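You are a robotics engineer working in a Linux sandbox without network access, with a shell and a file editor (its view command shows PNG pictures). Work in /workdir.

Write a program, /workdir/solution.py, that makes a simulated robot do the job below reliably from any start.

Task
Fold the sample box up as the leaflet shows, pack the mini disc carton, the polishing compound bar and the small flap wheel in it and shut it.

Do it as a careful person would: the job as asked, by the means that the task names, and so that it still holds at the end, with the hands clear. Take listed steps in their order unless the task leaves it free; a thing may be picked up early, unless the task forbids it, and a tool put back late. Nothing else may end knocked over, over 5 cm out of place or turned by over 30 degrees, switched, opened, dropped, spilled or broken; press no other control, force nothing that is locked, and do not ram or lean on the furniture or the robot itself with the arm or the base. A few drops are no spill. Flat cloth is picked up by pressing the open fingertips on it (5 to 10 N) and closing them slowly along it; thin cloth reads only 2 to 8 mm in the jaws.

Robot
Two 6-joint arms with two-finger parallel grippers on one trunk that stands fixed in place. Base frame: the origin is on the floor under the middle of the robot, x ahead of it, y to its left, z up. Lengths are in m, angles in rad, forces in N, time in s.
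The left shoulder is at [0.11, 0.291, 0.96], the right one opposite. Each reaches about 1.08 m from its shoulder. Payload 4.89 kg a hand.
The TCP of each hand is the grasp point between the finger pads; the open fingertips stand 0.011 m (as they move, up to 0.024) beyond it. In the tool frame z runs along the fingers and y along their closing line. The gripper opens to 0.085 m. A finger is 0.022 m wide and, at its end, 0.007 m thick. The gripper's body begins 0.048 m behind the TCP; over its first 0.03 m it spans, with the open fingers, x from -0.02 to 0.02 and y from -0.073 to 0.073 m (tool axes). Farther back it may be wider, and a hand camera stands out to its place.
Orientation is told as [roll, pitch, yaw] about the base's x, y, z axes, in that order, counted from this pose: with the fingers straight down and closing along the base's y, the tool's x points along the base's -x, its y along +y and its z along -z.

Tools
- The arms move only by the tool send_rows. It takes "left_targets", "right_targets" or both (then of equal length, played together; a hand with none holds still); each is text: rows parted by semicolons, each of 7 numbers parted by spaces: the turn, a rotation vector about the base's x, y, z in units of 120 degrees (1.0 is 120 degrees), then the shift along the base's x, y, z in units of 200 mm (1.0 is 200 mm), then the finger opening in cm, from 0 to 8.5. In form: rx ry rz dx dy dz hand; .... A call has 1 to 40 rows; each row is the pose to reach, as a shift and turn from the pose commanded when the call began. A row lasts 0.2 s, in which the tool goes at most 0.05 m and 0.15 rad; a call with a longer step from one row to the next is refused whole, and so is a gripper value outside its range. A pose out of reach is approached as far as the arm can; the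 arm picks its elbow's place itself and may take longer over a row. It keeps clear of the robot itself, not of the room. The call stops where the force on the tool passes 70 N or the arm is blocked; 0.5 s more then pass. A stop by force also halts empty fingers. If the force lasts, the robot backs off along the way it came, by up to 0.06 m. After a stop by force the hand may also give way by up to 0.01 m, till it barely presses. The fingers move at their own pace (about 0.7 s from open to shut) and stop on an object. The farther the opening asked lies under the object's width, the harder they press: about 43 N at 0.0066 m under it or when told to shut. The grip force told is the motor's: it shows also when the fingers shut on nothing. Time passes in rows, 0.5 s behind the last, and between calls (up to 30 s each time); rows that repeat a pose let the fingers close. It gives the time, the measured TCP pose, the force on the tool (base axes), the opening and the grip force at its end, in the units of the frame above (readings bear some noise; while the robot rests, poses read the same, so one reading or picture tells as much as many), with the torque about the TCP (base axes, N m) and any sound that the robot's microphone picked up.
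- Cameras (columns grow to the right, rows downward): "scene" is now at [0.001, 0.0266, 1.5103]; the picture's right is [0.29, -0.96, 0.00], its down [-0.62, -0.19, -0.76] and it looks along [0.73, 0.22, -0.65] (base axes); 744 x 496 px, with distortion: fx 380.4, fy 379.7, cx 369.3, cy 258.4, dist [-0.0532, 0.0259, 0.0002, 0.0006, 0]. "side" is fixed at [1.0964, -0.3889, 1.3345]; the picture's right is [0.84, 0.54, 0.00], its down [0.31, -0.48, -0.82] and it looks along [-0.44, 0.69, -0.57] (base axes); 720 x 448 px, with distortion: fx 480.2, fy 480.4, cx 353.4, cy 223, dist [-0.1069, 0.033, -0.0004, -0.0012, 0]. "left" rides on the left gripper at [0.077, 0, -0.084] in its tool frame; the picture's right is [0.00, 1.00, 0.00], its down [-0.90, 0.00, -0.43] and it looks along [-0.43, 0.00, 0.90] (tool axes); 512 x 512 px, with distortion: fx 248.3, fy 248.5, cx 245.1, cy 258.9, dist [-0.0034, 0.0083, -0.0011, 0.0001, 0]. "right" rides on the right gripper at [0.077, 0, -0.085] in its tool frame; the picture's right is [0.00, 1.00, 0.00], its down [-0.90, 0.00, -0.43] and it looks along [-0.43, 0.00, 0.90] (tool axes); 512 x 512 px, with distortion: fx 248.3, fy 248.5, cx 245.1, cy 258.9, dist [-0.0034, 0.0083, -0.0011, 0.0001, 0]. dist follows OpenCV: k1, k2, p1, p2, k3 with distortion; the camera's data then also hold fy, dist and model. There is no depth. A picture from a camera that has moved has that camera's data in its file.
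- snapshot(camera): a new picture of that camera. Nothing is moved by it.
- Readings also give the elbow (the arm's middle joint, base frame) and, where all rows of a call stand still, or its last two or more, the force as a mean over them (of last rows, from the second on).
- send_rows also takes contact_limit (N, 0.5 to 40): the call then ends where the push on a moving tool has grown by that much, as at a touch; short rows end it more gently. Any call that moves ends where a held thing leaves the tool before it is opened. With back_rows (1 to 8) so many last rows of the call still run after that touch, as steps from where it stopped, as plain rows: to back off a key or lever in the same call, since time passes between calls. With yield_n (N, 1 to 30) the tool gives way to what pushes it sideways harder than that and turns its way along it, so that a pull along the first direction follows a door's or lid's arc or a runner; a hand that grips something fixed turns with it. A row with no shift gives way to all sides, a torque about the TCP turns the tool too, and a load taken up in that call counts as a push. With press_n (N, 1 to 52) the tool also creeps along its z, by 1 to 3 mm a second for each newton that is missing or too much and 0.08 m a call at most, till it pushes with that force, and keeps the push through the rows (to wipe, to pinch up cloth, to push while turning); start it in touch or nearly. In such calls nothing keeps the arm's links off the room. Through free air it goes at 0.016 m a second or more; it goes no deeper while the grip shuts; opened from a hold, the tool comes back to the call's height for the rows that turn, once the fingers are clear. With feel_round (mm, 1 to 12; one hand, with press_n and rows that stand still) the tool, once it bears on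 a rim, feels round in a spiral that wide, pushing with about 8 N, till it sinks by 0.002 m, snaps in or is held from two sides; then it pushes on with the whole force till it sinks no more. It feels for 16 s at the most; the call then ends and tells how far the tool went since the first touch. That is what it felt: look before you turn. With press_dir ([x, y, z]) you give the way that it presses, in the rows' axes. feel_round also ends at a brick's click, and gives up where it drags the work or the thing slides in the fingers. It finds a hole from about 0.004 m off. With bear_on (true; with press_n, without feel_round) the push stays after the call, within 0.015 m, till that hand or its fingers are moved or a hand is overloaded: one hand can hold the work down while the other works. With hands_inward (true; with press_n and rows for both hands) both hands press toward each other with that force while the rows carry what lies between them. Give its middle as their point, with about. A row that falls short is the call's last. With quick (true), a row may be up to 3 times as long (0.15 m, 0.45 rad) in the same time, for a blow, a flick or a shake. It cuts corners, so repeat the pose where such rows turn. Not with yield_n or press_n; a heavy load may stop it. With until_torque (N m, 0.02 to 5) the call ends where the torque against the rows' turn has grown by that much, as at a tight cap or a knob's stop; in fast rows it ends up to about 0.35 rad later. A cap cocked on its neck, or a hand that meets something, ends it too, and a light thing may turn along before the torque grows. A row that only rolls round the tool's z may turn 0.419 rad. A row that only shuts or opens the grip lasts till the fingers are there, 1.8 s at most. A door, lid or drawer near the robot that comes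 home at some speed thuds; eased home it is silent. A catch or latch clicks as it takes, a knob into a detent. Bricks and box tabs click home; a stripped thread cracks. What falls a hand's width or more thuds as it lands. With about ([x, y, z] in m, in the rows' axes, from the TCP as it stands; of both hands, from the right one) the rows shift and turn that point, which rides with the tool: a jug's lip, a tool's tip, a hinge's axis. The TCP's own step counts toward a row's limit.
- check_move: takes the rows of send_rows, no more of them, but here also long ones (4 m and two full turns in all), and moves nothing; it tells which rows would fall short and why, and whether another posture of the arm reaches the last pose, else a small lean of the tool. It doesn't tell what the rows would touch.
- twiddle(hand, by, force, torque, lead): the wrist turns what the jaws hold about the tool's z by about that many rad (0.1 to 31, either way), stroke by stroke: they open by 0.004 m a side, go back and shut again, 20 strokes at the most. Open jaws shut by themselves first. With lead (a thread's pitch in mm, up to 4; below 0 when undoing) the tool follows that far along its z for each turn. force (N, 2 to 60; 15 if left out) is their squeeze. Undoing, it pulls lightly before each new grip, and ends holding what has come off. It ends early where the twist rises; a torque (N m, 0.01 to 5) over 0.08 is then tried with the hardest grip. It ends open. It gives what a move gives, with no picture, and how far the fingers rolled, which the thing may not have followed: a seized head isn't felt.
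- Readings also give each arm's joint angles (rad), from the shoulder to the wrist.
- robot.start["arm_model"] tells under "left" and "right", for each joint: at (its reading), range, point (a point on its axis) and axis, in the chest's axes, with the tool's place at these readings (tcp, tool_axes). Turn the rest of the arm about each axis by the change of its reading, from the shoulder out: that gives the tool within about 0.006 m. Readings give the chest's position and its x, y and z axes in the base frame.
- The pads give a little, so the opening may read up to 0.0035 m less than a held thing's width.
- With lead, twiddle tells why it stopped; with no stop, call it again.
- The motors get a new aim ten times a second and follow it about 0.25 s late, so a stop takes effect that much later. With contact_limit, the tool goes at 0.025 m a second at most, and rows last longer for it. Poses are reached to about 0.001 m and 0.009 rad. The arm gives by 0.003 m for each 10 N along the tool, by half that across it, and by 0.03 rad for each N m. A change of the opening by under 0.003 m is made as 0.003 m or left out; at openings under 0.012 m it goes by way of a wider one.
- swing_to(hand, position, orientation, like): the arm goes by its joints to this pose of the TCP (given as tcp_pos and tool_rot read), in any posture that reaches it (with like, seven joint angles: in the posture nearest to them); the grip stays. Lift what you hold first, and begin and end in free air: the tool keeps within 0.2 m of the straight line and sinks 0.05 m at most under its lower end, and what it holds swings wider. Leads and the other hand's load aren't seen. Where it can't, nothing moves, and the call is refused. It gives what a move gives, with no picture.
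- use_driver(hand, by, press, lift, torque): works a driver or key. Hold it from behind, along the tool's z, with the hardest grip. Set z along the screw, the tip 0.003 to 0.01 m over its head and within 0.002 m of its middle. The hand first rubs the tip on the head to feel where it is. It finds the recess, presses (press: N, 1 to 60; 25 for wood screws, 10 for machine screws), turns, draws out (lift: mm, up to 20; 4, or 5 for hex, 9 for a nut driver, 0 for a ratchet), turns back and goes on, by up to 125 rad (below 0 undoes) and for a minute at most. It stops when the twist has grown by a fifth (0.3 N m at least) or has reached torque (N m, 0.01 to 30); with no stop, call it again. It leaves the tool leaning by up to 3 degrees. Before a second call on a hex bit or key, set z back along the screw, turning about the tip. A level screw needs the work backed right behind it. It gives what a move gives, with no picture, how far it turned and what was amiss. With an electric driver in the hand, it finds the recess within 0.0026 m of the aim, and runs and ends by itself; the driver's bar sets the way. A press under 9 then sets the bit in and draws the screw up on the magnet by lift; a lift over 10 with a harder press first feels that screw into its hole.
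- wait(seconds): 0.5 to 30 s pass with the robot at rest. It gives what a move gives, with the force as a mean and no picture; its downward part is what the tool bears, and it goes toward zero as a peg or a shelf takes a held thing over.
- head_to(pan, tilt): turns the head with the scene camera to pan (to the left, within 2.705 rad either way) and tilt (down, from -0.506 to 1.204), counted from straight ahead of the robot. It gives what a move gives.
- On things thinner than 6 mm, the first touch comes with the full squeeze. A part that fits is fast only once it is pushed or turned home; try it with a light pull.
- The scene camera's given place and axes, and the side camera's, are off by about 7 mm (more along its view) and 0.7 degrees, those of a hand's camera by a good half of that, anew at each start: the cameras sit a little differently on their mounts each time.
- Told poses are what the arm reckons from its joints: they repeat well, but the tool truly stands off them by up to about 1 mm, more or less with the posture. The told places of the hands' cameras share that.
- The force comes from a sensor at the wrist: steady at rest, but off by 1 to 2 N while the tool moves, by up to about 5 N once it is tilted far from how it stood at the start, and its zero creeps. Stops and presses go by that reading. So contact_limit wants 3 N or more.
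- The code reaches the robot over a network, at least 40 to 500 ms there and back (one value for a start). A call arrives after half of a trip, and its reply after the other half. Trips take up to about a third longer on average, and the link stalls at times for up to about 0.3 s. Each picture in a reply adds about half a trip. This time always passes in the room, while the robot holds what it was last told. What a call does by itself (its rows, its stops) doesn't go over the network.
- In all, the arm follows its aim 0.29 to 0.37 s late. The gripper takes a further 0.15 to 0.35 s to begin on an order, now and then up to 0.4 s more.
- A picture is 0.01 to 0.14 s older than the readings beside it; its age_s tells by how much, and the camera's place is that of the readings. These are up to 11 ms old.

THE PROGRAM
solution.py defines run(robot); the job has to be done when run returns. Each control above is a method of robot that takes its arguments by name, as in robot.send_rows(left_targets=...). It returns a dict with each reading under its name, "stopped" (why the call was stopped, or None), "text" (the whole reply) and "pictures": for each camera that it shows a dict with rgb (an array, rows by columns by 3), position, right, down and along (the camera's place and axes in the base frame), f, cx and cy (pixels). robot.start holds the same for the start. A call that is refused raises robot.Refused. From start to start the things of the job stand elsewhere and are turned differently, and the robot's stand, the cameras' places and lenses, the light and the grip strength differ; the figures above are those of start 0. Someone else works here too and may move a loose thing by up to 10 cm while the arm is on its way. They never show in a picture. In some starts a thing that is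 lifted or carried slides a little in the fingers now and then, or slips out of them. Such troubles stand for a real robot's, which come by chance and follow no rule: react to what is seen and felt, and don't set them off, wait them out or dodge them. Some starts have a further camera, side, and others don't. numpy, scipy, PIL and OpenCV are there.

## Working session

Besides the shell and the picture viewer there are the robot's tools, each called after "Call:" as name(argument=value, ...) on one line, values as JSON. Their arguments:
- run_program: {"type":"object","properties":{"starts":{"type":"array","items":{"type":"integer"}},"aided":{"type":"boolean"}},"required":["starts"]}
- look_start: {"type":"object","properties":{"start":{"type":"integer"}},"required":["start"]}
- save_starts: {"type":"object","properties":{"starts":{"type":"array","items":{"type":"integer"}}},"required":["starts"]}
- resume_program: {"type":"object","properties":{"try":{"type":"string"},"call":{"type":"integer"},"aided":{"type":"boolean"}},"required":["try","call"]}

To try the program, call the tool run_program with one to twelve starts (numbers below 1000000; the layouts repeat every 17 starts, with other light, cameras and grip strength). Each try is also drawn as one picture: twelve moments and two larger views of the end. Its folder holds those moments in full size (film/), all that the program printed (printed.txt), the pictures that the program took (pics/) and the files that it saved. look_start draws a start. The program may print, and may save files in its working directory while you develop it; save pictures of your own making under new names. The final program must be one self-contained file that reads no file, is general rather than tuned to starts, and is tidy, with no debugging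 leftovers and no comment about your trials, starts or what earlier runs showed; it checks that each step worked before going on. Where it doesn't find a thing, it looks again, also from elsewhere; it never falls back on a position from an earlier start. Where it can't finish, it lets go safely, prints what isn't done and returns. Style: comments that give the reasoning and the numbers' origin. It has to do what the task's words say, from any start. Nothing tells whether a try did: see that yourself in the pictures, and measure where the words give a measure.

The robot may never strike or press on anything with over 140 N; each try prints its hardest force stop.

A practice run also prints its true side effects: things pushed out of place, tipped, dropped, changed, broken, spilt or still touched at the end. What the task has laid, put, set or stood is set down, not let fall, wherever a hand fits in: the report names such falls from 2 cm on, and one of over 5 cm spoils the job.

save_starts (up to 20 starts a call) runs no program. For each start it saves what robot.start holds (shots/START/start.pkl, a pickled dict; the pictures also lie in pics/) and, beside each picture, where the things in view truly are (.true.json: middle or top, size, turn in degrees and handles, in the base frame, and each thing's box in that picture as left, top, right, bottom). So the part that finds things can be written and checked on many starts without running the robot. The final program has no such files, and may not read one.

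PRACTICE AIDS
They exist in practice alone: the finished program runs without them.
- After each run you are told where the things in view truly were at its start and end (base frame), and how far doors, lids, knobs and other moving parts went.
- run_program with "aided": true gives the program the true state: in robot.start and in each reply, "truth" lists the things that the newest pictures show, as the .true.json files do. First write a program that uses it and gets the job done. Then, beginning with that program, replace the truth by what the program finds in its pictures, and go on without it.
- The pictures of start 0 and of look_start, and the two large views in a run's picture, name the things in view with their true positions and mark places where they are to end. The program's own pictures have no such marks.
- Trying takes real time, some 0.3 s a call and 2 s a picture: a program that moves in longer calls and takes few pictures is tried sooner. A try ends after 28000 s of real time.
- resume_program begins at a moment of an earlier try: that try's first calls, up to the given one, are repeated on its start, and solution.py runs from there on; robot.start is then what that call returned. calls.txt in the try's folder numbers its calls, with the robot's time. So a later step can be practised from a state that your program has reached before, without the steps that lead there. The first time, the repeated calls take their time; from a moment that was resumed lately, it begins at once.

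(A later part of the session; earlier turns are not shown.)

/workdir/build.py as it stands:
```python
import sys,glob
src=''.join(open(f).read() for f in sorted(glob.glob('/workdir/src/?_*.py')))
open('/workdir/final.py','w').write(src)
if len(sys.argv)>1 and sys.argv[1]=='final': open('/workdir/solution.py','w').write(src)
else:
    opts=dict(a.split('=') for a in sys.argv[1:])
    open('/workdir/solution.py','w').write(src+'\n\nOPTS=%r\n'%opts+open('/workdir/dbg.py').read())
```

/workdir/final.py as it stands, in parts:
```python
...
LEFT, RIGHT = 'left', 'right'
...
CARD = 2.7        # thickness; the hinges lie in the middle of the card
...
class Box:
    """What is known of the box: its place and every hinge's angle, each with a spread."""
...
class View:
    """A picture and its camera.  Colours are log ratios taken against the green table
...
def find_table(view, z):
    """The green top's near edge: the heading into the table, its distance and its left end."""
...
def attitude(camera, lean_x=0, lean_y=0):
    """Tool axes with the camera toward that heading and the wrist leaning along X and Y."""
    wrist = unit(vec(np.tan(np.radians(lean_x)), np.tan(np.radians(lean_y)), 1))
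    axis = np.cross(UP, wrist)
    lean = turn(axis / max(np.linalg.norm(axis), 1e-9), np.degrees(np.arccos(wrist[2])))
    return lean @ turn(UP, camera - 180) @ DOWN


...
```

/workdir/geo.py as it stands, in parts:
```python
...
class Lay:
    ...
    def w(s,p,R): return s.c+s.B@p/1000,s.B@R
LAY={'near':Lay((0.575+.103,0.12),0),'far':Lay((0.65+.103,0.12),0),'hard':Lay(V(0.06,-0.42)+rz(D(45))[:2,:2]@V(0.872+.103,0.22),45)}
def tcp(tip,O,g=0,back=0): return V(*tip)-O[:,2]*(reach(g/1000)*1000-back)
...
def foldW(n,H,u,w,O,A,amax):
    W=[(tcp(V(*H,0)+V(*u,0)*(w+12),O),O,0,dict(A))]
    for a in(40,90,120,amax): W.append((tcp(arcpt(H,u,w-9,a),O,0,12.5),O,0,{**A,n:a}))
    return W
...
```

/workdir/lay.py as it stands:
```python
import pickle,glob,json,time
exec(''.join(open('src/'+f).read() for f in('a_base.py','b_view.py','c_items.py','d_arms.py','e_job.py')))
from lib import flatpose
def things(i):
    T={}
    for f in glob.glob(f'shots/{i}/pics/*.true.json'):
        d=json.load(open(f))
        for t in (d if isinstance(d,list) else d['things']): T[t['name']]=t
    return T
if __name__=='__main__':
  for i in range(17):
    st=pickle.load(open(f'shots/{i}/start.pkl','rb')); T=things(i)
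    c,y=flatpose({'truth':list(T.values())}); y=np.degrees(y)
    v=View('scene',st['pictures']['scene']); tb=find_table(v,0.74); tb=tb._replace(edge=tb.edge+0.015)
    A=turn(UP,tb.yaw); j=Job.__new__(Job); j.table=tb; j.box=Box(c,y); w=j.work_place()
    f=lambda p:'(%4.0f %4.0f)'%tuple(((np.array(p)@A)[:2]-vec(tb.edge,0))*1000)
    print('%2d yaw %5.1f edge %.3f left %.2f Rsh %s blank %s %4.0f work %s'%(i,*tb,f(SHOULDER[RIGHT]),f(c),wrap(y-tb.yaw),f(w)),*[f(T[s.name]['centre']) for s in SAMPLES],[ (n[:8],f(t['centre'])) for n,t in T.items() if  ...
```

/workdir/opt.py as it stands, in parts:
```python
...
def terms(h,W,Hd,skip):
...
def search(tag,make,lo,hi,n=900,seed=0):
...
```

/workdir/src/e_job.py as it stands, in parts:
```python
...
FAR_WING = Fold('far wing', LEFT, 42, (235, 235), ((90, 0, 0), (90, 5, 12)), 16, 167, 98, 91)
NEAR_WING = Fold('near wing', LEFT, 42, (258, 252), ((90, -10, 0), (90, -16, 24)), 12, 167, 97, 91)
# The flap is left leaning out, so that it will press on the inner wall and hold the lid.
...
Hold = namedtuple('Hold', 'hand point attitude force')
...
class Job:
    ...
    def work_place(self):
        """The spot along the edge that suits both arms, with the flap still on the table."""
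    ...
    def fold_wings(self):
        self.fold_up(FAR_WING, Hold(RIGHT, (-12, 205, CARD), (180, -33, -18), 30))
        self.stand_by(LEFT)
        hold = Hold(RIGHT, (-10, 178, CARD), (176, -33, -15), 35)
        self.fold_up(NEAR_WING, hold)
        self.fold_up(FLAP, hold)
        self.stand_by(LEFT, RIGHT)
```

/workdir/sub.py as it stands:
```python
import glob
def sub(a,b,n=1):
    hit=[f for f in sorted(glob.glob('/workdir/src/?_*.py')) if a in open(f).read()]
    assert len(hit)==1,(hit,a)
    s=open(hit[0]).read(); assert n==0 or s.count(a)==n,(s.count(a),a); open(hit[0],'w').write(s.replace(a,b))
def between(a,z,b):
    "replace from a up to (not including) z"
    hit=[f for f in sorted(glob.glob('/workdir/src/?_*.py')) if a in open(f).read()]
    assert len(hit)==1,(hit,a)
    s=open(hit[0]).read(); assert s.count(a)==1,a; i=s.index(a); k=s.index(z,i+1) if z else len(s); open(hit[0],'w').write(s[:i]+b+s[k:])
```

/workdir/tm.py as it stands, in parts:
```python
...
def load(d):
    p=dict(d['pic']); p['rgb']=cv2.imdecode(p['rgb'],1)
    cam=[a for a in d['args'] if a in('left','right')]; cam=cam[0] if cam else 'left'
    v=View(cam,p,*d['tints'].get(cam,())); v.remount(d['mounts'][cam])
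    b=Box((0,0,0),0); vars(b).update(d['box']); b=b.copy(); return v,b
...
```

```bash
cd /workdir && cat > opt4.py <<'E'
import geo,opt,numpy as np,sys
from geo import *
from opt import *
import pickle,final as F
from lay import things
L={}
for i in(0,7,10,3,6,13):
    st=pickle.load(open(f'shots/{i}/start.pkl','rb'))
    tb=F.find_table(F.View('scene',st['pictures']['scene']),0.74); tb=tb._replace(edge=tb.edge+0.015)
    j=F.Job.__new__(F.Job); j.table=tb; j.box=F.Box((0,0,0.74),0); w=j.work_place(); L[i]=Lay(w[:2],tb.yaw)
LAY.clear(); LAY.update(L)
A0={'nside':90,'fside':90,'nfe':90,'nbe':90,'ffe':90,'fbe':90,'front':90,'top':90,'inner':90,'fwing':98}
def make(x):
    y,c,lx,ly,hx,hy,hc,hlx,hly=x
    return 'left',foldW('nwing',(-87,y),(-1,0),42,F.attitude(c,lx,ly),A0,160),('right',tcp((hx,hy,5),F.attitude(hc,hlx,hly)),F.attitude(hc,hlx,hly),0),('nwing',)
if __name__=='__main__':
    print({k:round(v) for k,v in terms(*make((252,90,-16,24,-10,178,176,-33,-15))).items()})
    for seed in(0,1): search('nw',make,(225,60,-20,0,-25,150,150,-40,-35),(262,130,10,40,40,215,215,-5,5),n=700,seed=seed)
E
sed -n 82,97p geo.py; tail -3 opt.py; timeout 550 python3 opt4.py
```

```text
def arcpt(H,u,r,a):
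    H=V(*H,1.4);u=V(*u,0); Z=V(0,0,1); a=D(a)
    v=H+(u*np.cos(a)+Z*np.sin(a))*r+(u*np.sin(a)-Z*np.cos(a))*14.4; v[2]=max(v[2],14)
    return v
def foldW(n,H,u,w,O,A,amax):
    W=[(tcp(V(*H,0)+V(*u,0)*(w+12),O),O,0,dict(A))]
    for a in(40,90,120,amax): W.append((tcp(arcpt(H,u,w-9,a),O,0,12.5),O,0,{**A,n:a}))
    return W
def earW(n,sx,sy,O,A,lean=0):
    k=V(sx*np.sin(D(lean)),0,np.cos(D(lean))); d=V(0,sy,0); nn=V(-sx*np.cos(D(lean)),0,np.sin(D(lean))); H=V(sx*91.5,sy*83,1.4); W=[]
    for a0 in(-25,45,90,120,150):
        a=D(a0); v=H+(d*np.cos(a)+nn*np.sin(a))*42+(d*np.sin(a)-nn*np.cos(a))*(14.4 if a0>0 else 30); v=v+k*(34-v[2])/k[2]
        W.append((tcp(v,O,0,12.5),O,0,{**A,n:a0}))
    return W
def holder(h,x,y,O): return (h,tcp((x,y,5),O),O,0)
}
if __name__=='__main__':
    for k in sys.argv[1:]: search(k,*JOBS[k])
{'work': 14, 'workf': 136, 'hold': 13, 'low': 29, 'hands': 21, 'arms': 23, 'slackW': 396, 'slackH': 57, 'q6': 30}
nw [262, 100, -3, 27, -1, 189, 177, -27, -16] 15 work 16 workf 134 hold 26 low 33 hands 27 arms 55 slackW 337 slackH 30 q6 84
nw [262, 94, -5, 27, -4, 197, 170, -25, -21] 14 work 17 workf 136 hold 24 low 29 hands 26 arms 56 slackW 346 slackH 28 q6 69/workdir/kin.py:15: RuntimeWarning: invalid value encountered in arccos
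  b=np.arctan2(zz,u)+np.arccos((A2**2+Lc**2-A3**2)/(2*A2*Lc))
```

```bash
cd /workdir && python3 - <<'E'
from sub import *
sub("(258, 252), ((90, -10, 0), (90, -16, 24))","(258, 258), ((90, -10, 0), (95, -5, 26))")
sub("hold = Hold(RIGHT, (-10, 178, CARD), (176, -33, -15), 35)","hold = Hold(RIGHT, (-6, 186, CARD), (174, -29, -18), 35)")
E
python3 build.py && python3 dry.py 0 7 10 3 6 13 1 2 2>&1 | grep -v -i "warn\|arccos" | cut -c1-140; python3 -c "
from opt4 import *
print({k:round(v) for k,v in terms(*make((258,95,-5,26,-6,186,174,-29,-18))).items()})" 2>/dev/null
```

```text
start 0    mini disc ('left', 22, 0)    polishing ('left', 22, -5)    small fla ('right', 22, 0)
start 7    mini disc ('right', 22, 0)    polishing None    polishing ('left', 15, 0)    small fla None    small fla ('left', 22, 0)
start 10    mini disc ('left', 15, 0)    polishing ('left', 15, 0)    small fla ('left', 22, 0)
start 3    mini disc ('right', 15, 0)    polishing ('right', 15, 0)    small fla ('right', 15, 0)
start 6    mini disc ('right', 15, 0)    polishing ('right', 15, 0)    small fla ('right', 15, 0)
start 13    mini disc ('right', 15, 0)    polishing ('right', 15, 0)    small fla ('right', 15, 0)
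start 1    mini disc ('right', 15, 0)    polishing ('right', 15, 0)    small fla ('right', 15, 0)
start 2    mini disc ('right', 15, 0)    polishing ('right', 15, 0)    small fla ('right', 15, 0)
{'work': 15, 'workf': 135, 'hold': 20, 'low': 30, 'hands': 26, 'arms': 55, 'slackW': 347, 'slackH': 42, 'q6': 77}
```

Call:
run_program(starts=[0,7,13,2], aided=true)

```text
start 0: the program ran to its end; ended at 678 s after 281 calls; force stops 0; side effects: none; picture: runs/054_start0/film.png
truly, at the start (base frame, m): sample box middle [0.756, 0.353, 0.741], turned 46.0 degrees; mini disc carton middle [1.027, 0.248, 0.75], turned 160.0 degrees; sample box inside top [0.755, 0.354, 0.743], turned 46.0 degrees; polishing compound bar middle [0.945, 0.038, 0.75], turned -157.0 degrees; small flap wheel middle [0.872, 0.114, 0.75], turned -63.0 degrees; sample box left lid wing middle [0.522, 0.432, 0.741], turned to 0.0 degrees (shut 90.0, open 0.0); sample box lid middle [0.599, 0.506, 0.741], turned to 0.0 degrees (shut 90.0, open 0.0); sample box lid flap middle [0.525, 0.577, 0.741], turned to 0.0 degrees (shut 90.0, open 0.0); sample box left back ear middle [0.594, 0.347, 0.741], turned to 0.0 degrees (shut 90.0, open 0.0); sample box back wall middle [0.675, 0.431, 0.741], turned to -0.0 degrees (shut 90.0, open 0.0); sample box right lid wing middle [0.671, 0.585, 0.741], turned to 0.0 degrees (shut 90.0, open 0.0); sample box right back ear middle [0.757, 0.515, 0.741], turned to 0.0 degrees (shut 90.0, open 0.0); sample box left side middle [0.674, 0.269, 0.741], turned to 0.0 degrees (shut 90.0, open 0.0); sample box right side middle [0.837, 0.437, 0.741], turned to 0.0 degrees (shut 90.0, open 0.0); sample box left front ear middle [0.755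, 0.191, 0.741], turned to -0.0 degrees (shut 90.0, open 0.0)
truly, at the end (base frame, m): sample box middle [0.595, 0.367, 0.742], turned 45.0 degrees; mini disc carton middle [1.027, 0.248, 0.75], turned 160.0 degrees; sample box inside top [0.594, 0.368, 0.743], turned 45.0 degrees; polishing compound bar middle [0.945, 0.038, 0.75], turned -157.0 degrees; small flap wheel middle [0.872, 0.114, 0.75], turned -63.0 degrees; sample box lid flap middle [0.367, 0.594, 0.742], turned to 0.3 degrees (shut 90.0, open 0.0); sample box right lid wing middle [0.497, 0.583, 0.761], turned to 99.8 degrees (shut 90.0, open 0.0); sample box lid middle [0.44, 0.522, 0.741], turned to 0.0 degrees (shut 90.0, open 0.0); sample box left lid wing middle [0.362, 0.449, 0.742], turned to 0.6 degrees (shut 90.0, open 0.0); sample box back wall middle [0.515, 0.446, 0.742], turned to -0.0 degrees (shut 90.0, open 0.0); sample box right back ear middle [0.58, 0.471, 0.767], turned to 88.1 degrees (shut 90.0, open 0.0)
truly, parts that move: sample box left lid wing turns from 90 (shut) to 0 (open) degrees: 0 at the start, 0 to 0.8 on the way, 0.6 at the end; sample box lid turns from 90 (shut) to 0 (open) degrees: 0 at the start, -0.7 to 0.1 on the way, 0 at the end; sample box lid flap turns from 90 (shut) to 0 (open) degrees: 0 at the start, 0 to 0.4 on the way, 0.3 at the end; sample box left back ear turns from 90 (shut) to 0 (open) degrees: 0 at the start, -70.9 to 151.8 on the way, 90 at the end; sample box back wall turns from 90 (shut) to 0 (open) degrees: -0 at the start, -0.1 to 0.7 on the way, -0 at the end; sample box right lid wing turns from 90 (shut) to 0 (open) degrees: 0 at the start, 0 to 167.2 on the way, 99.8 at the end; sample box right back ear turns from 90 (shut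) to 0 (open) degrees: 0 at the start, -68.3 to 149.4 on the way, 88.1 at the end; sample box left side turns from 90 (shut) to 0 (open) degrees: 0 at the start, -2.8 to 158.5 on the way, 90.5 at the end
Stopped: the near wing does not stand up.
Not done: folding the wings and the flap, packing the samples, shutting the lid.

start 7: the program ran to its end; ended at 551 s after 281 calls; force stops 0; side effects: none; picture: runs/054_start7/film.png
truly, at the start (base frame, m): sample box middle [0.761, 0.32, 0.741], turned 43.0 degrees; mini disc carton middle [0.898, 0.062, 0.75], turned 56.0 degrees; sample box inside top [0.76, 0.321, 0.743], turned 43.0 degrees; polishing compound bar middle [1.03, 0.147, 0.75], turned -46.0 degrees; small flap wheel middle [1.005, -0.03, 0.75], turned 125.0 degrees; sample box left lid wing middle [0.532, 0.41, 0.741], turned to 0.0 degrees (shut 90.0, open 0.0); sample box left back ear middle [0.6, 0.322, 0.741], turned to 0.0 degrees (shut 90.0, open 0.0); sample box lid middle [0.612, 0.481, 0.741], turned to 0.0 degrees (shut 90.0, open 0.0); sample box lid flap middle [0.542, 0.556, 0.741], turned to 0.0 degrees (shut 90.0, open 0.0); sample box back wall middle [0.685, 0.402, 0.741], turned to -0.0 degrees (shut 90.0, open 0.0); sample box left side middle [0.676, 0.24, 0.741], turned to 0.0 degrees (shut 90.0, open 0.0); sample box right lid wing middle [0.688, 0.556, 0.741], turned to 0.0 degrees (shut 90.0, open 0.0); sample box left front ear middle [0.752, 0.158, 0.741], turned to -0.0 degrees (shut 90.0, open 0.0); sample box right back ear middle [0.771, 0.482, 0.741], turned to 0.0 degrees (shut 90.0, open 0.0)
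truly, at the end (base frame, m): sample box middle [0.599, 0.338, 0.742], turned 46.0 degrees; mini disc carton middle [0.898, 0.062, 0.75], turned 56.0 degrees; sample box inside top [0.598, 0.339, 0.743], turned 46.0 degrees; polishing compound bar middle [1.03, 0.147, 0.75], turned -46.0 degrees; small flap wheel middle [1.005, -0.03, 0.75], turned 125.0 degrees; sample box lid flap middle [0.369, 0.563, 0.742], turned to 0.2 degrees (shut 90.0, open 0.0); sample box right lid wing middle [0.499, 0.553, 0.761], turned to 99.5 degrees (shut 90.0, open 0.0); sample box lid middle [0.442, 0.491, 0.741], turned to 0.1 degrees (shut 90.0, open 0.0); sample box left lid wing middle [0.365, 0.417, 0.742], turned to 0.5 degrees (shut 90.0, open 0.0)
truly, parts that move: sample box left lid wing turns from 90 (shut) to 0 (open) degrees: 0 at the start, 0 to 0.8 on the way, 0.5 at the end; sample box left back ear turns from 90 (shut) to 0 (open) degrees: 0 at the start, -69.3 to 151.6 on the way, 89.5 at the end; sample box lid turns from 90 (shut) to 0 (open) degrees: 0 at the start, -1 to 0.2 on the way, 0.1 at the end; sample box lid flap turns from 90 (shut) to 0 (open) degrees: 0 at the start, 0 to 0.3 on the way, 0.2 at the end; sample box back wall turns from 90 (shut) to 0 (open) degrees: -0 at the start, -0.1 to 0.8 on the way, -0.1 at the end; sample box left side turns from 90 (shut) to 0 (open) degrees: 0 at the start, -1.9 to 158 on the way, 90.4 at the end; sample box right lid wing turns from 90 (shut) to 0 (open) degrees: 0 at the start, 0 to 167 on the way, 99.5 at the end; sample box left front ear turns from 90 (shut) to 0 (open) degrees: -0 at the start, -69.3 to 149.3 on the way, 89.6 at the end
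Stopped: the near wing does not stand up.
Not done: folding the wings and the flap, packing the samples, shutting the lid.

start 13: the program ran to its end; ended at 896 s after 428 calls; force stops 0; side effects: none; picture: runs/054_start13/film.png
truly, at the start (base frame, m): sample box middle [0.73, -0.069, 0.741], turned -3.0 degrees; mini disc carton middle [0.683, -0.404, 0.75], turned 58.0 degrees; sample box inside top [0.73, -0.067, 0.743], turned -3.0 degrees; polishing compound bar middle [0.845, -0.463, 0.75], turned -105.0 degrees; small flap wheel middle [0.89, -0.325, 0.75], turned -159.0 degrees; sample box left back ear middle [0.619, 0.048, 0.741], turned to 0.0 degrees (shut 90.0, open 0.0); sample box left lid wing middle [0.635, 0.159, 0.741], turned to 0.0 degrees (shut 90.0, open 0.0); sample box back wall middle [0.736, 0.043, 0.741], turned to -0.0 degrees (shut 90.0, open 0.0); sample box lid middle [0.741, 0.15, 0.741], turned to 0.0 degrees (shut 90.0, open 0.0); sample box left side middle [0.613, -0.063, 0.741], turned to 0.0 degrees (shut 90.0, open 0.0); sample box right back ear middle [0.853, 0.037, 0.741], turned to 0.0 degrees (shut 90.0, open 0.0); sample box lid flap middle [0.747, 0.252, 0.741], turned to 0.0 degrees (shut 90.0, open 0.0); sample box right lid wing middle [0.848, 0.148, 0.741], turned to 0.0 degrees (shut 90.0, open 0.0); sample box left front ear middle [0.608, -0.176, 0.741], turned to -0.0 degrees (shut 90.0, open 0.0); sample box right side middle [0.847, -0.075, 0.741], turned to 0.0 degrees (shut 90.0, open 0.0); sample box front wall middle [0.725, -0.181, 0.741], turned to -0.0 degrees (shut 90.0, open 0.0)
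truly, at the end (base frame, m): sample box middle [0.657, 0.133, 0.741], turned -4.0 degrees; mini disc carton middle [0.688, 0.111, 0.753], turned 87.0 degrees; sample box inside top [0.657, 0.135, 0.743], turned -4.0 degrees; polishing compound bar middle [0.669, 0.179, 0.753], turned 176.0 degrees; small flap wheel middle [0.621, 0.117, 0.753], turned -163.0 degrees; sample box left lid wing middle [0.578, 0.22, 0.858], turned to 96.8 degrees (shut 90.0, open 0.0); sample box lid flap middle [0.662, 0.207, 0.958], turned to 7.4 degrees (shut 90.0, open 0.0); sample box lid middle [0.664, 0.234, 0.86], turned to 54.1 degrees (shut 90.0, open 0.0); sample box left back ear middle [0.6, 0.221, 0.767], turned to 88.8 degrees (shut 90.0, open 0.0); sample box back wall middle [0.664, 0.236, 0.761], turned to 49.4 degrees (shut 90.0, open 0.0); sample box right lid wing middle [0.746, 0.208, 0.858], turned to 99.2 degrees (shut 90.0, open 0.0); sample box left side middle [0.566, 0.14, 0.767], turned to 90.3 degrees (shut 90.0, open 0.0); sample box right back ear middle [0.725, 0.212, 0.767], turned to 88.8 degrees (shut 90.0, open 0.0)
truly, parts that move: sample box left back ear turns from 90 (shut) to 0 (open) degrees: 0 at the start, -70 to 155 on the way, 88.8 at the end; sample box left lid wing turns from 90 (shut) to 0 (open) degrees: 0 at the start, -0.3 to 163.1 on the way, 96.8 at the end; sample box back wall turns from 90 (shut) to 0 (open) degrees: -0 at the start, -0.3 to 90.5 on the way, 49.4 at the end; sample box lid turns from 90 (shut) to 0 (open) degrees: 0 at the start, -1 to 90.9 on the way, 54.1 at the end; sample box left side turns from 90 (shut) to 0 (open) degrees: 0 at the start, -1.6 to 158.3 on the way, 90.3 at the end; sample box right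 back ear turns from 90 (shut) to 0 (open) degrees: 0 at the start, -65.9 to 151.5 on the way, 88.8 at the end; sample box lid flap turns from 90 (shut) to 0 (open) degrees: 0 at the start, -14.9 to 117.9 on the way, 7.4 at the end; sample box right lid wing turns from 90 (shut) to 0 (open) degrees: 0 at the start, 0 to 167 on the way, 99.2 at the end
The box is folded, packed and shut.

start 2: the program ran to its end; ended at 840 s after 394 calls; force stops 0; side effects: none; picture: runs/054_start2/film.png
truly, at the start (base frame, m): sample box middle [0.799, -0.124, 0.741], turned -3.0 degrees; mini disc carton middle [0.687, -0.404, 0.75], turned 67.0 degrees; sample box inside top [0.799, -0.122, 0.743], turned -3.0 degrees; polishing compound bar middle [0.938, -0.541, 0.75], turned -49.0 degrees; small flap wheel middle [0.899, -0.42, 0.75], turned 55.0 degrees; sample box left back ear middle [0.688, -0.006, 0.741], turned to 0.0 degrees (shut 90.0, open 0.0); sample box left lid wing middle [0.704, 0.104, 0.741], turned to 0.0 degrees (shut 90.0, open 0.0); sample box left side middle [0.682, -0.118, 0.741], turned to 0.0 degrees (shut 90.0, open 0.0); sample box inner wall middle [0.79, -0.293, 0.741], turned to -0.0 degrees (shut 90.0, open 0.0); sample box left front ear middle [0.677, -0.23, 0.741], turned to -0.0 degrees (shut 90.0, open 0.0); sample box wall top middle [0.792, -0.265, 0.741], turned to -0.0 degrees (shut 90.0, open 0.0); sample box lid middle [0.81, 0.095, 0.741], turned to 0.0 degrees (shut 90.0, open 0.0); sample box back wall middle [0.805, -0.012, 0.741], turned to -0.0 degrees (shut 90.0, open 0.0); sample box front wall middle [0.793, -0.236, 0.741], turned to -0.0 degrees (shut 90.0, open 0.0); sample box lid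 flap middle [0.815, 0.198, 0.741], turned to 0.0 degrees (shut 90.0, open 0.0)
truly, at the end (base frame, m): sample box middle [0.649, 0.103, 0.741], turned -3.0 degrees; mini disc carton middle [0.683, 0.082, 0.753], turned 85.0 degrees; sample box inside top [0.649, 0.105, 0.743], turned -3.0 degrees; polishing compound bar middle [0.66, 0.147, 0.753], turned -3.0 degrees; small flap wheel middle [0.613, 0.085, 0.753], turned 65.0 degrees; sample box left lid wing middle [0.569, 0.189, 0.858], turned to 96.8 degrees (shut 90.0, open 0.0); sample box lid flap middle [0.653, 0.176, 0.958], turned to 12.5 degrees (shut 90.0, open 0.0); sample box lid middle [0.655, 0.204, 0.86], turned to 54.1 degrees (shut 90.0, open 0.0); sample box left back ear middle [0.591, 0.19, 0.767], turned to 88.8 degrees (shut 90.0, open 0.0); sample box back wall middle [0.655, 0.206, 0.761], turned to 49.2 degrees (shut 90.0, open 0.0); sample box right lid wing middle [0.738, 0.179, 0.858], turned to 97.8 degrees (shut 90.0, open 0.0); sample box left side middle [0.557, 0.108, 0.767], turned to 90.2 degrees (shut 90.0, open 0.0); sample box right back ear middle [0.716, 0.183, 0.767], turned to 88.5 degrees (shut 90.0, open 0.0)
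truly, parts that move: sample box left back ear turns from 90 (shut) to 0 (open) degrees: 0 at the start, -70.2 to 152.2 on the way, 88.8 at the end; sample box left lid wing turns from 90 (shut) to 0 (open) degrees: 0 at the start, -1.4 to 163.2 on the way, 96.8 at the end; sample box left side turns from 90 (shut) to 0 (open) degrees: 0 at the start, -2.7 to 158.3 on the way, 90.2 at the end; sample box inner wall turns from 90 (shut) to 0 (open) degrees: -0 at the start, -0 to 108.9 on the way, 89.5 at the end; sample box left front ear turns from 90 (shut) to 0 (open) degrees: -0 at the start, -70.3 to 148.2 on the way, 89.6 at the end; sample box wall top turns from 90 (shut) to 0 (open) degrees: -0 at the start, -0 to 98.4 on the way, 89.7 at the end; sample box lid turns from 90 (shut) to 0 (open) degrees: 0 at the start, -0.8 to 91 on the way, 54.1 at the end; sample box back wall turns from 90 (shut) to 0 (open) degrees: -0 at the start, -0.2 to 90.5 on the way, 49.2 at the end
The box is folded, packed and shut.
```

```bash
cd /workdir; sed -n '/STEP 4/,$p' runs/054_start13/log.txt | cut -c1-165
```

```text
#146 344s == STEP 4 fold_front
#149 348s look left ->   err [-1.1, -0.2, -0.7] -0.2 y-0.1 |  
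#151 353s touch left -> -0.0006808  err [-1.1, -0.2, -0.7] -0.1 y-0.2 |  
#152 356s hold l(0, 68) ->  z-2.2 err [-1.5, -0.2, -0.7] -0.0 y-0.2 |  
#154 358s look right ->   err [-0.1, 0.5, -0.7] 0.0 y-0.1 |  
#159 368s lift_edge right 53 14 ->   err [-1.3, -0.5, -0.7] 0.1 y-0.1 | B=2 C=14 
#167 388s   dwell [[-2.0, -1.0, 49.0], [1.0, 1.0, 11.0]] err [-1.9, -0.5, -0.7] 0.2 y-0.3 | A=90 B=98 C=32 ns=90 fs=90 ffe=90
#168 391s raise_front ->   err [-1.9, -0.5, -0.7] 0.2 y-0.3 | A=52 B=57 C=17 ffe=88 
#169 391s measure right front wall -> 55.5  err [-0.2, -0.7, -0.7] 0.1 y-0.3 |  
#171 396s look right ->   err [-0.7, -5.2, -0.7] 0.0 y-0.3 |  
#181 417s heard: click, click
#183 420s tuck_front 0 ->   err [-0.4, 0.1, -0.7] 0.4 y-0.7 | A=90 B=80 C=99 ffe=90 
#184 420s measure right front wall -> 88.5  err [0.9, -1.3, -0.7] -0.0 y-0.5 |  
#189 430s touch right 0.006 -> 0.0005079  err [0.7, -2.6, -0.7] -0.2 y-0.4 |  
#193 440s == STEP 5 fold_wings
#195 444s look right ->   err [-0.5, 3.0, -0.7] -0.2 y-0.4 | B=90 C=89 
#197 448s touch right -> 0.0001003  err [-0.5, 3.0, -0.7] -0.2 y-0.4 |  
#198 451s hold r(-12, 205) ->  z-1.3 err [-0.5, 3.0, -0.7] -0.2 y-0.4 |  
#200 454s look left ->   err [2.2, 0.0, -0.7] 0.3 y-0.5 |  
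#205 464s lift_edge left 42 16 2 ->   err [2.3, -0.5, -0.7] -0.0 y-0.2 | fw=21 
#208 480s   dwell [[4.0, -1.0, 4.0], [-8.0, -6.0, 30.0]] err [3.1, -1.5, -0.7] -0.2 y-0.1 | fw=167
#210 484s overfold left 42 15 167 ->   err [2.6, -1.5, -0.7] -0.3 y0.1 | fw=100 
#212 486s measure left far wing -> 99  err [0.4, 0.1, -0.7] 0.2 y0.1 |  
#216 492s look right ->   err [0.4, 2.9, -0.7] -0.0 y0.1 |  
#218 497s touch right -> -6.084e-05  err [0.4, 2.9, -0.7] -0.0 y0.1 |  
#219 500s hold r(-6, 186) ->  z-1.7 err [0.4, 2.9, -0.7] -0.0 y0.1 |  
#221 502s look left ->   err [-1.9, 0.4, -0.7] -0.1 y0.1 |  
#226 512s lift_edge left 42 12 2 ->   err [-3.3, 0.2, -0.7] 0.6 y-0.6 | nw=17 
#229 528s   dwell [[-4.0, -3.0, 6.0], [13.0, -7.0, 34.0]] err [1.6, 2.8, -0.7] 3.7 y-3.8 | nw=163
#231 532s overfold left 42 15 167 ->   err [2.2, 2.6, -0.7] 3.8 y-3.8 | nw=97 
#233 534s measure left near wing -> 97.5  err [-1.4, 0.4, -0.7] -0.2 y-3.8 |  
#235 538s look left ->   err [-0.7, 1.4, -0.7] -0.1 y-3.8 |  
#240 548s lift_edge left 42.5 16 2 ->   err [0.0, 1.7, -0.7] 0.0 y-3.9 | flap=22 
#243 562s   dwell [[0.0, 3.0, 1.0], [7.0, -8.0, 35.0]] err [1.5, 2.1, -0.7] 0.2 y-4.1 | flap=118
#245 566s overfold left 42.5 15 122 ->   err [1.5, 2.1, -0.7] 0.2 y-4.1 | flap=69 
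#247 567s measure left flap -> 67.5  err [-0.5, 0.3, -0.7] -0.0 y-4.1 |  
#249 575s == STEP 6 pack
#252 580s survey mini disc carton -> F([63.0, -532.0] 64 0.89)  err [2.5, 0.3, -0.7] -0.2 y-3.9 |  
#255 584s spot right mini disc carton 0.14 -> F([65.0, -532.0] 61 0.89) d [1.0, 2.0] -1 z0.750 tilt0 err [2.5, 0.3, -0.7] -0.2 y-3.9 |  
#257 586s spot right mini disc carton 0.14 -> F([65.0, -531.0] 64 0.90) d [1.0, 2.0] 2 z0.750 tilt0 err [2.3, 0.2, -0.7] -0.3 y-3.9 |  
#260 593s pick mini disc carton -> G(right 15 0) w [0.0, 0.0552] gf [17.9, 24.6] err [2.3, 0.2, -0.7] -0.3 y-3.9 |  
#261 594s STOP stopped in row 2 (right hand): the held thing left the tool; the commanded pose is now the measured one
#265 601s look right ->   err [0.3, 0.6, -0.7] -0.2 y-3.7 |  
#266 601s spot right mini disc carton 0.1 ->   err [0.3, 0.6, -0.7] -0.2 y-3.7 |  
#266 601s put mini disc carton G(right 15 0) ->  w [0.0, 0.0] gf [17.8, 20.3] err [0.3, 0.6, -0.7] -0.2 y-3.7 |  
#269 607s survey mini disc carton -> F([66.0, -530.0] 64 0.88)  err [0.5, 0.6, -0.7] -0.0 y-3.9 |  
#272 612s spot right mini disc carton 0.14 -> F([66.0, -529.0] 64 0.89) d [1.0, 1.0] -3 z0.750 tilt0 err [0.5, 0.6, -0.7] -0.0 y-3.9 |  
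#274 614s spot right mini disc carton 0.14 -> F([67.0, -528.0] 67 0.90) d [2.0, 2.0] 0 z0.750 tilt0 err [0.3, 0.5, -0.7] -0.1 y-3.9 |  
#277 621s pick mini disc carton -> G(right 15 0) w [0.0, 0.0549] gf [18.0, 24.6] err [0.3, 0.5, -0.7] -0.1 y-3.9 |  
#287 638s look right ->   err [0.4, 0.8, -0.7] -0.2 y-3.7 |  
#288 638s spot right mini disc carton 0.1 ->   err [0.4, 0.8, -0.7] -0.2 y-3.7 |  
#288 638s put mini disc carton G(right 15 0) ->  w [0.0, 0.0] gf [18.0, 20.3] err [0.4, 0.8, -0.7] -0.2 y-3.7 |  
#293 647s survey mini disc carton -> F([34.0, -17.0] 91 0.92)  err [0.5, 0.7, -0.7] -0.2 y-3.7 |  
#296 653s spot right polishing compound bar 0.14 -> F([227.0, -581.0] 79 0.51) d [-2.0, 2.0] 0 z0.750 tilt0 err [0.6, 0.8, -0.7] 0.0 y-3.9 |  
#298 655s spot right polishing compound bar 0.14 -> F([226.0, -587.0] 79 0.69) d [-4.0, -4.0] 0 z0.750 tilt0 err [0.6, 0.8, -0.7] 0.0 y-3.9 |  
#301 662s pick polishing compound bar -> G(right 15 0) w [0.0, 0.0361] gf [18.0, 24.6] err [0.6, 0.8, -0.7] 0.0 y-3.9 |  
#311 681s look right ->   err [0.2, 1.0, -0.7] -0.2 y-3.7 |  
#312 681s spot right polishing compound bar 0.1 -> F([18.0, 50.0] -179 0.61) d [14.0, 2.0] 1 z0.753 tilt0 err [0.2, 1.0, -0.7] -0.2 y-3.7 |  
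#312 681s put polishing compound bar G(right 15 0) ->  w [0.0, 0.0] gf [18.0, 20.0] err [0.2, 1.0, -0.7] -0.2 y-3.7 |  
#315 685s spot right polishing compound bar 0.14 -> F([-4.0, 48.0] -179 0.68) d [-8.0, 2.0] 1 z0.753 tilt0 err [0.1, 1.0, -0.7] -0.1 y-3.8 |  
#317 688s spot right polishing compound bar 0.14 -> F([-2.0, 48.0] -179 0.73) d [-6.0, 2.0] 1 z0.753 tilt0 err [0.1, 1.0, -0.7] -0.1 y-3.8 |  
#320 695s pick polishing compound bar -> G(right 15 0) w [0.0, 0.0361] gf [18.3, 24.7] err [0.1, 1.0, -0.7] -0.1 y-3.8 |  
#328 706s look right ->   err [0.3, 0.9, -0.7] -0.2 y-3.7 |  
#329 706s spot right polishing compound bar 0.1 -> F([21.0, 48.0] 4 0.61) d [14.0, 2.0] 4 z0.753 tilt0 err [0.3, 0.9, -0.7] -0.2 y-3.7 |  
#329 706s put polishing compound bar G(right 15 0) ->  w [0.0, 0.0] gf [18.5, 19.7] err [0.3, 0.9, -0.7] -0.2 y-3.7 |  
#332 711s spot right polishing compound bar 0.14 -> F([-1.0, 47.0] -179 0.69) d [-8.0, 2.0] 1 z0.753 tilt0 err [0.3, 0.9, -0.7] -0.2 y-3.7 |  
#334 714s spot right polishing compound bar 0.14 -> F([-0.0, 48.0] -179 0.72) d [-7.0, 3.0] 1 z0.753 tilt0 err [0.2, 1.0, -0.7] -0.1 y-3.8 |  
#337 721s pick polishing compound bar -> G(right 15 0) w [0.0, 0.0361] gf [17.4, 24.9] err [0.2, 0.8, -0.7] -0.1 y-3.8 |  
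#345 732s look right ->   err [0.3, 0.8, -0.7] -0.2 y-3.7 |  
#346 732s spot right polishing compound bar 0.1 -> F([20.0, 48.0] -179 0.61) d [13.0, 2.0] 1 z0.753 tilt0 err [0.3, 0.8, -0.7] -0.2 y-3.7 |  
#346 732s put polishing compound bar G(right 15 0) ->  w [0.0, 0.0] gf [18.4, 19.9] err [0.3, 0.8, -0.7] -0.2 y-3.7 |  
#349 737s spot right polishing compound bar 0.14 -> F([-2.0, 47.0] -179 0.68) d [-9.0, 2.0] 1 z0.753 tilt0 err [0.3, 0.8, -0.7] -0.2 y-3.7 |  
#351 739s spot right polishing compound bar 0.14 -> F([-1.0, 49.0] 178 0.72) d [-8.0, 4.0] -2 z0.753 tilt0 err [0.3, 0.9, -0.7] -0.1 y-3.8 |  
#354 747s pick polishing compound bar -> G(right 15 0) w [0.0, 0.0361] gf [17.4, 24.7] err [0.3, 0.9, -0.7] -0.1 y-3.8 |  
#362 758s look right ->   err [0.2, 0.8, -0.7] -0.2 y-3.7 |  
#363 758s spot right polishing compound bar 0.1 -> F([3.0, 47.0] 4 0.67) d [-6.0, 1.0] 4 z0.753 tilt0 err [0.2, 0.8, -0.7] -0.2 y-3.7 |  
#363 758s put polishing compound bar G(right 15 0) ->  w [0.0, 0.0] gf [17.9, 19.5] err [0.2, 0.8, -0.7] -0.2 y-3.7 |  
#366 765s spot right small flap wheel 0.14 -> F([265.0, -441.0] 4 0.91) d [0.0, 1.0] 0 z0.750 tilt0 err [0.4, 0.9, -0.7] 0.0 y-3.9 |  
#368 767s spot right small flap wheel 0.14 -> F([266.0, -440.0] 4 0.92) d [2.0, 2.0] 0 z0.750 tilt0 err [0.4, 0.9, -0.7] 0.0 y-3.9 |  
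#371 774s pick small flap wheel -> G(right 15 0) w [0.0, 0.0496] gf [18.4, 24.2] err [0.4, 0.9, -0.7] 0.0 y-3.9 |  
#381 792s look right ->   err [0.2, 1.1, -0.7] -0.2 y-3.7 |  
#382 792s spot right small flap wheel 0.1 ->   err [0.2, 1.1, -0.7] -0.2 y-3.7 |  
#382 792s put small flap wheel G(right 15 0) ->  w [0.0, 0.0] gf [17.2, 17.9] err [0.2, 1.1, -0.7] -0.2 y-3.7 |  
#387 800s survey small flap wheel -> F([-34.0, -17.0] 4 0.81)  err [0.2, 1.2, -0.7] -0.2 y-3.7 |  
#388 804s == STEP 7 shut
#390 806s look right ->   err [-0.1, -0.4, -0.7] -0.3 y-3.7 |  
#392 811s touch right -> -0.007  err [-0.1, -0.4, -0.7] -0.3 y-3.7 |  
#393 814s hold r(0, -91) ->  z-10.2 err [-0.3, -0.4, -0.7] -0.2 y-3.8 |  
#398 827s   dwell [[-1.0, 3.0, -0.0], [-2.0, -2.0, 24.0]] err [-0.2, -0.6, -0.7] -0.4 y-3.5 | lid=13
#401 833s raise_lid ->   err [-0.6, -0.4, -0.7] -0.1 y-3.8 |  
#421 880s   dwell [[1.0, -2.0, 1.0], [-2.0, 2.0, 11.0]] err [-1.5, -0.5, -0.7] 0.1 y-4.1 | bw=89 lid=91 flap=-15
#425 887s tuck_lid ->   err [-1.6, -0.7, -0.7] 0.0 y-4.0 | bw=49 lid=54 flap=7 nbe=89 
#427 890s measure right lid -> 88.5  err [-0.4, 0.5, -0.7] -0.2 y-4.0 |  
#428 896s END err [-0.3, 0.4, -0.7] -0.0 y-4.2 | bw=49 lid=54 flap=7 ns=90 nbe=89 nw=97 fbe=89 fw=99
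```

```bash
cd /workdir && grep -vE "touch|dwell" runs/054_start0/log.txt | cut -c1-130 | awk 'NR<16 || /STEP 5/ {f=(f||/STEP 5/)} NR<16||f'; grep -E "measure" runs/054_start{0,7,2}/log.txt | sed 's/ err.*|//' | cut -c10-70 | paste - - | head -24
```

```text
#0 0s == STEP 0 find_blank
#1 0s find_blank ->   err [21.6, 2.9, 0.0] -0.1 y0.7 |  
#1 0s == STEP 1 place_blank
#4 8s overview ->   err [2.4, 2.4, 0.0] 0.2 y0.8 |  
#4 8s refine_table ->  45.0 0.583 0.25 err [2.4, 2.4, 0.0] 0.2 y0.8 |  
#6 12s look left ->   err [2.2, 2.1, 0.0] 0.2 y0.8 |  
#18 44s drag ->   err [-27.6, 27.5, -0.8] -0.9 y0.8 |  
#20 47s overview ->   err [2.5, 0.8, -0.8] 0.3 y0.8 |  
#20 47s refine_table ->  45.0 0.583 0.25 err [2.5, 0.8, -0.8] 0.3 y0.8 |  
#22 50s look left ->   err [2.6, 0.8, -0.8] 0.3 y0.8 |  
#31 74s drag ->   err [-4.8, 3.3, -0.8] -0.5 y0.4 |  
#33 77s overview ->   err [2.0, 1.1, -0.8] 0.4 y0.4 |  
#33 77s refine_table ->  45.0 0.583 0.25 err [2.0, 1.1, -0.8] 0.4 y0.4 |  
#48 120s calibrate -> True  err [0.4, 0.9, -0.8] 0.1 y0.4 |  
#48 120s == STEP 2 fold_sides
#193 504s == STEP 5 fold_wings
#195 508s look right ->   err [1.1, 1.3, -0.8] 0.0 y-0.4 | B=90 C=89 
#198 517s hold r(-12, 205) ->  z-1.2 err [1.0, 1.3, -0.8] 0.1 y-0.5 |  
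#200 520s look left ->   err [2.9, 2.0, -0.8] 0.3 y-0.5 |  
#205 533s lift_edge left 42 16 2 ->   err [2.4, 1.6, -0.8] 0.0 y-0.2 | fw=22 
#210 553s overfold left 42 15 167 ->   err [2.8, 1.3, -0.8] -0.2 y-0.1 | fw=100 
#212 555s measure left far wing -> 97.5  err [1.6, 1.9, -0.8] 0.3 y-0.1 |  
#216 564s look right ->   err [-0.6, 1.0, -0.8] -0.2 y0.0 |  
#219 574s hold r(-6, 186) ->  z-1.6 err [-0.7, 1.0, -0.8] -0.2 y-0.0 |  
#221 577s look left ->   err [-2.4, 1.4, -0.8] -0.0 y-0.1 |  
#222 579s SHORT left hand out of reach, approa row 1 (row 1: the arm would meet the robot's body; short by 0.021 m and 0.0 rad)
#223 580s SHORT left hand out of reach, approa row 2 (row 2: the arm would meet the robot's body; short by 0.003 m and 0.0 rad)
#224 582s SHORT left hand out of reach, approa row 2 (row 2: the arm would meet the robot's body; short by 0.004 m and 0.0 rad)
#225 583s SHORT left hand out of reach, approa row 2 (row 2: the arm would meet the robot's body; short by 0.004 m and 0.0 rad)
#226 585s SHORT left hand out of reach, approa row 2 (row 2: the arm would meet the robot's body; short by 0.004 m and 0.0 rad)
#229 592s SHORT left hand out of reach, approa row 3 (row 3: the arm would meet the robot's body; short by 0.018 m and 0.0 rad)
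#229 592s lift_edge left 42 12 2 ->   err [-2.9, 1.4, -0.8] -0.1 y-0.0 |  
#230 593s SHORT left hand out of reach, approa row 1 (row 1: the arm would meet the robot's body; short by 0.023 m and 0.122 rad)
#231 594s SHORT left hand out of reach, approa row 1 (row 1: the arm would meet the robot's body; short by 0.011 m and 0.052 rad)
#232 596s overfold left 42 15 167 ->   err [-3.0, 1.5, -0.8] -0.1 y0.0 |  
#234 598s measure left near wing -> 0  err [-1.7, 1.3, -0.8] -0.2 y0.0 |  
#236 601s look left ->   err [-2.2, 1.4, -0.8] -0.1 y0.0 |  
#237 603s SHORT left hand out of reach, approa row 1 (row 1: the arm would meet the robot's body; short by 0.02 m and 0.0 rad)
#238 605s SHORT left hand out of reach, approa row 2 (row 2: the arm would meet the robot's body; short by 0.004 m and 0.0 rad)
#239 606s SHORT left hand out of reach, approa row 2 (row 2: the arm would meet the robot's body; short by 0.004 m and 0.0 rad)
#240 608s SHORT left hand out of reach, approa row 2 (row 2: the arm would meet the robot's body; short by 0.004 m and 0.0 rad)
#241 609s SHORT left hand out of reach, approa row 2 (row 2: the arm would meet the robot's body; short by 0.004 m and 0.0 rad)
#244 616s SHORT left hand out of reach, approa row 3 (row 3: the arm would meet the robot's body; short by 0.018 m and 0.0 rad)
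#244 616s lift_edge left 42 12 2 ->   err [-2.5, 1.2, -0.8] -0.1 y-0.0 |  
#245 617s SHORT left hand out of reach, approa row 1 (row 1: the arm would meet the robot's body; short by 0.023 m and 0.122 rad)
#246 619s SHORT left hand out of reach, approa row 1 (row 1: the arm would meet the robot's body; short by 0.011 m and 0.052 rad)
#247 620s overfold left 42 15 167 ->   err [-2.4, 1.3, -0.8] -0.0 y-0.1 |  
#249 622s measure left near wing -> 0  err [-1.5, 1.5, -0.8] -0.1 y-0.1 |  
#251 625s look left ->   err [-2.0, 1.5, -0.8] 0.1 y-0.1 |  
#252 627s SHORT left hand out of reach, approa row 1 (row 1: the arm would meet the robot's body; short by 0.02 m and 0.0 rad)
#253 629s SHORT left hand out of reach, approa row 2 (row 2: the arm would meet the robot's body; short by 0.004 m and 0.0 rad)
#254 630s SHORT left hand out of reach, approa row 2 (row 2: the arm would meet the robot's body; short by 0.004 m and 0.0 rad)
#255 632s SHORT left hand out of reach, approa row 2 (row 2: the arm would meet the robot's body; short by 0.004 m and 0.0 rad)
#256 633s SHORT left hand out of reach, approa row 2 (row 2: the arm would meet the robot's body; short by 0.004 m and 0.0 rad)
#259 640s SHORT left hand out of reach, approa row 3 (row 3: the arm would meet the robot's body; short by 0.017 m and 0.0 rad)
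#259 640s lift_edge left 42 12 2 ->   err [-2.1, 1.5, -0.8] 0.0 y-0.1 |  
#260 642s SHORT left hand out of reach, approa row 1 (row 1: the arm would meet the robot's body; short by 0.023 m and 0.122 rad)
#261 643s SHORT left hand out of reach, approa row 1 (row 1: the arm would meet the robot's body; short by 0.011 m and 0.052 rad)
#262 644s overfold left 42 15 167 ->   err [-2.2, 1.5, -0.8] 0.0 y-0.1 |  
#264 646s measure left near wing -> 0  err [-1.4, 1.4, -0.8] -0.0 y-0.1 |  
#266 649s look left ->   err [-2.0, 1.4, -0.8] 0.1 y-0.1 |  
#267 652s SHORT left hand out of reach, approa row 1 (row 1: the arm would meet the robot's body; short by 0.02 m and 0.0 rad)
#268 653s SHORT left hand out of reach, approa row 2 (row 2: the arm would meet the robot's body; short by 0.003 m and 0.0 rad)
#269 654s SHORT left hand out of reach, approa row 2 (row 2: the arm would meet the robot's body; short by 0.004 m and 0.0 rad)
#270 656s SHORT left hand out of reach, approa row 2 (row 2: the arm would meet the robot's body; short by 0.004 m and 0.0 rad)
#271 658s SHORT left hand out of reach, approa row 2 (row 2: the arm would meet the robot's body; short by 0.004 m and 0.0 rad)
#274 664s SHORT left hand out of reach, approa row 3 (row 3: the arm would meet the robot's body; short by 0.018 m and 0.0 rad)
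#274 664s lift_edge left 42 12 2 ->   err [-2.0, 1.4, -0.8] 0.1 y-0.1 |  
#275 666s SHORT left hand out of reach, approa row 1 (row 1: the arm would meet the robot's body; short by 0.023 m and 0.122 rad)
#276 667s SHORT left hand out of reach, approa row 1 (row 1: the arm would meet the robot's body; short by 0.011 m and 0.052 rad)
#277 668s overfold left 42 15 167 ->   err [-2.0, 1.4, -0.8] 0.1 y-0.1 |  
#279 670s measure left near wing -> 0  err [-1.5, 1.4, -0.8] -0.0 y-0.1 |  
#281 678s END err [-1.0, 1.7, -0.8] -0.2 y0.1 | fbe=88 fw=100
start0/log.txt:#67 172s measure right near side -> 93   	start0/log.txt:#89 232s measure left far side -> 91.5   
start0/log.txt:#105 275s measure left far back ear -45 -> 88.	start0/log.txt:#114 303s measure left far front ear -45 -> 87
start0/log.txt:#130 348s measure left near back ear -45 -> 88	start0/log.txt:#146 393s measure right near front ear -45 -> 
start0/log.txt:#169 448s measure right front wall -> 54   	start0/log.txt:#184 482s measure right front wall -> 88.5   
start0/log.txt:#212 555s measure left far wing -> 97.5   	start0/log.txt:#234 598s measure left near wing -> 0   
start0/log.txt:#249 622s measure left near wing -> 0   	start0/log.txt:#264 646s measure left near wing -> 0   
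start0/log.txt:#279 670s measure left near wing -> 0   	start7/log.txt:#67 140s measure right near side -> 93   
start7/log.txt:#89 191s measure left far side -> 91.5   	start7/log.txt:#105 226s measure left far back ear -45 -> 90 
start7/log.txt:#114 251s measure left far front ear -45 -> 88	start7/log.txt:#130 288s measure left near back ear -45 -> 90
start7/log.txt:#146 326s measure right near front ear -45 -> 	start7/log.txt:#169 370s measure right front wall -> 54   
start7/log.txt:#184 397s measure right front wall -> 88.5   	start7/log.txt:#212 459s measure left far wing -> 99   
start7/log.txt:#234 491s measure left near wing -> 0   	start7/log.txt:#249 509s measure left near wing -> 0   
start7/log.txt:#264 526s measure left near wing -> 0   	start7/log.txt:#279 544s measure left near wing -> 0   
start2/log.txt:#67 151s measure right near side -> 93   	start2/log.txt:#89 204s measure left far side -> 91.5   
start2/log.txt:#105 242s measure left far back ear -45 -> 88.	start2/log.txt:#114 267s measure left far front ear -45 -> 88
start2/log.txt:#130 306s measure left near back ear -45 -> 88	start2/log.txt:#146 346s measure right near front ear -45 -> 
start2/log.txt:#169 393s measure right front wall -> 51   	start2/log.txt:#184 422s measure right front wall -> 88.5   
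start2/log.txt:#212 486s measure left far wing -> 97.5   	start2/log.txt:#233 534s measure left near wing -> 97.5   
start2/log.txt:#247 568s measure left flap -> 67.5   	start2/log.txt:#393 834s measure right lid -> 90   
```

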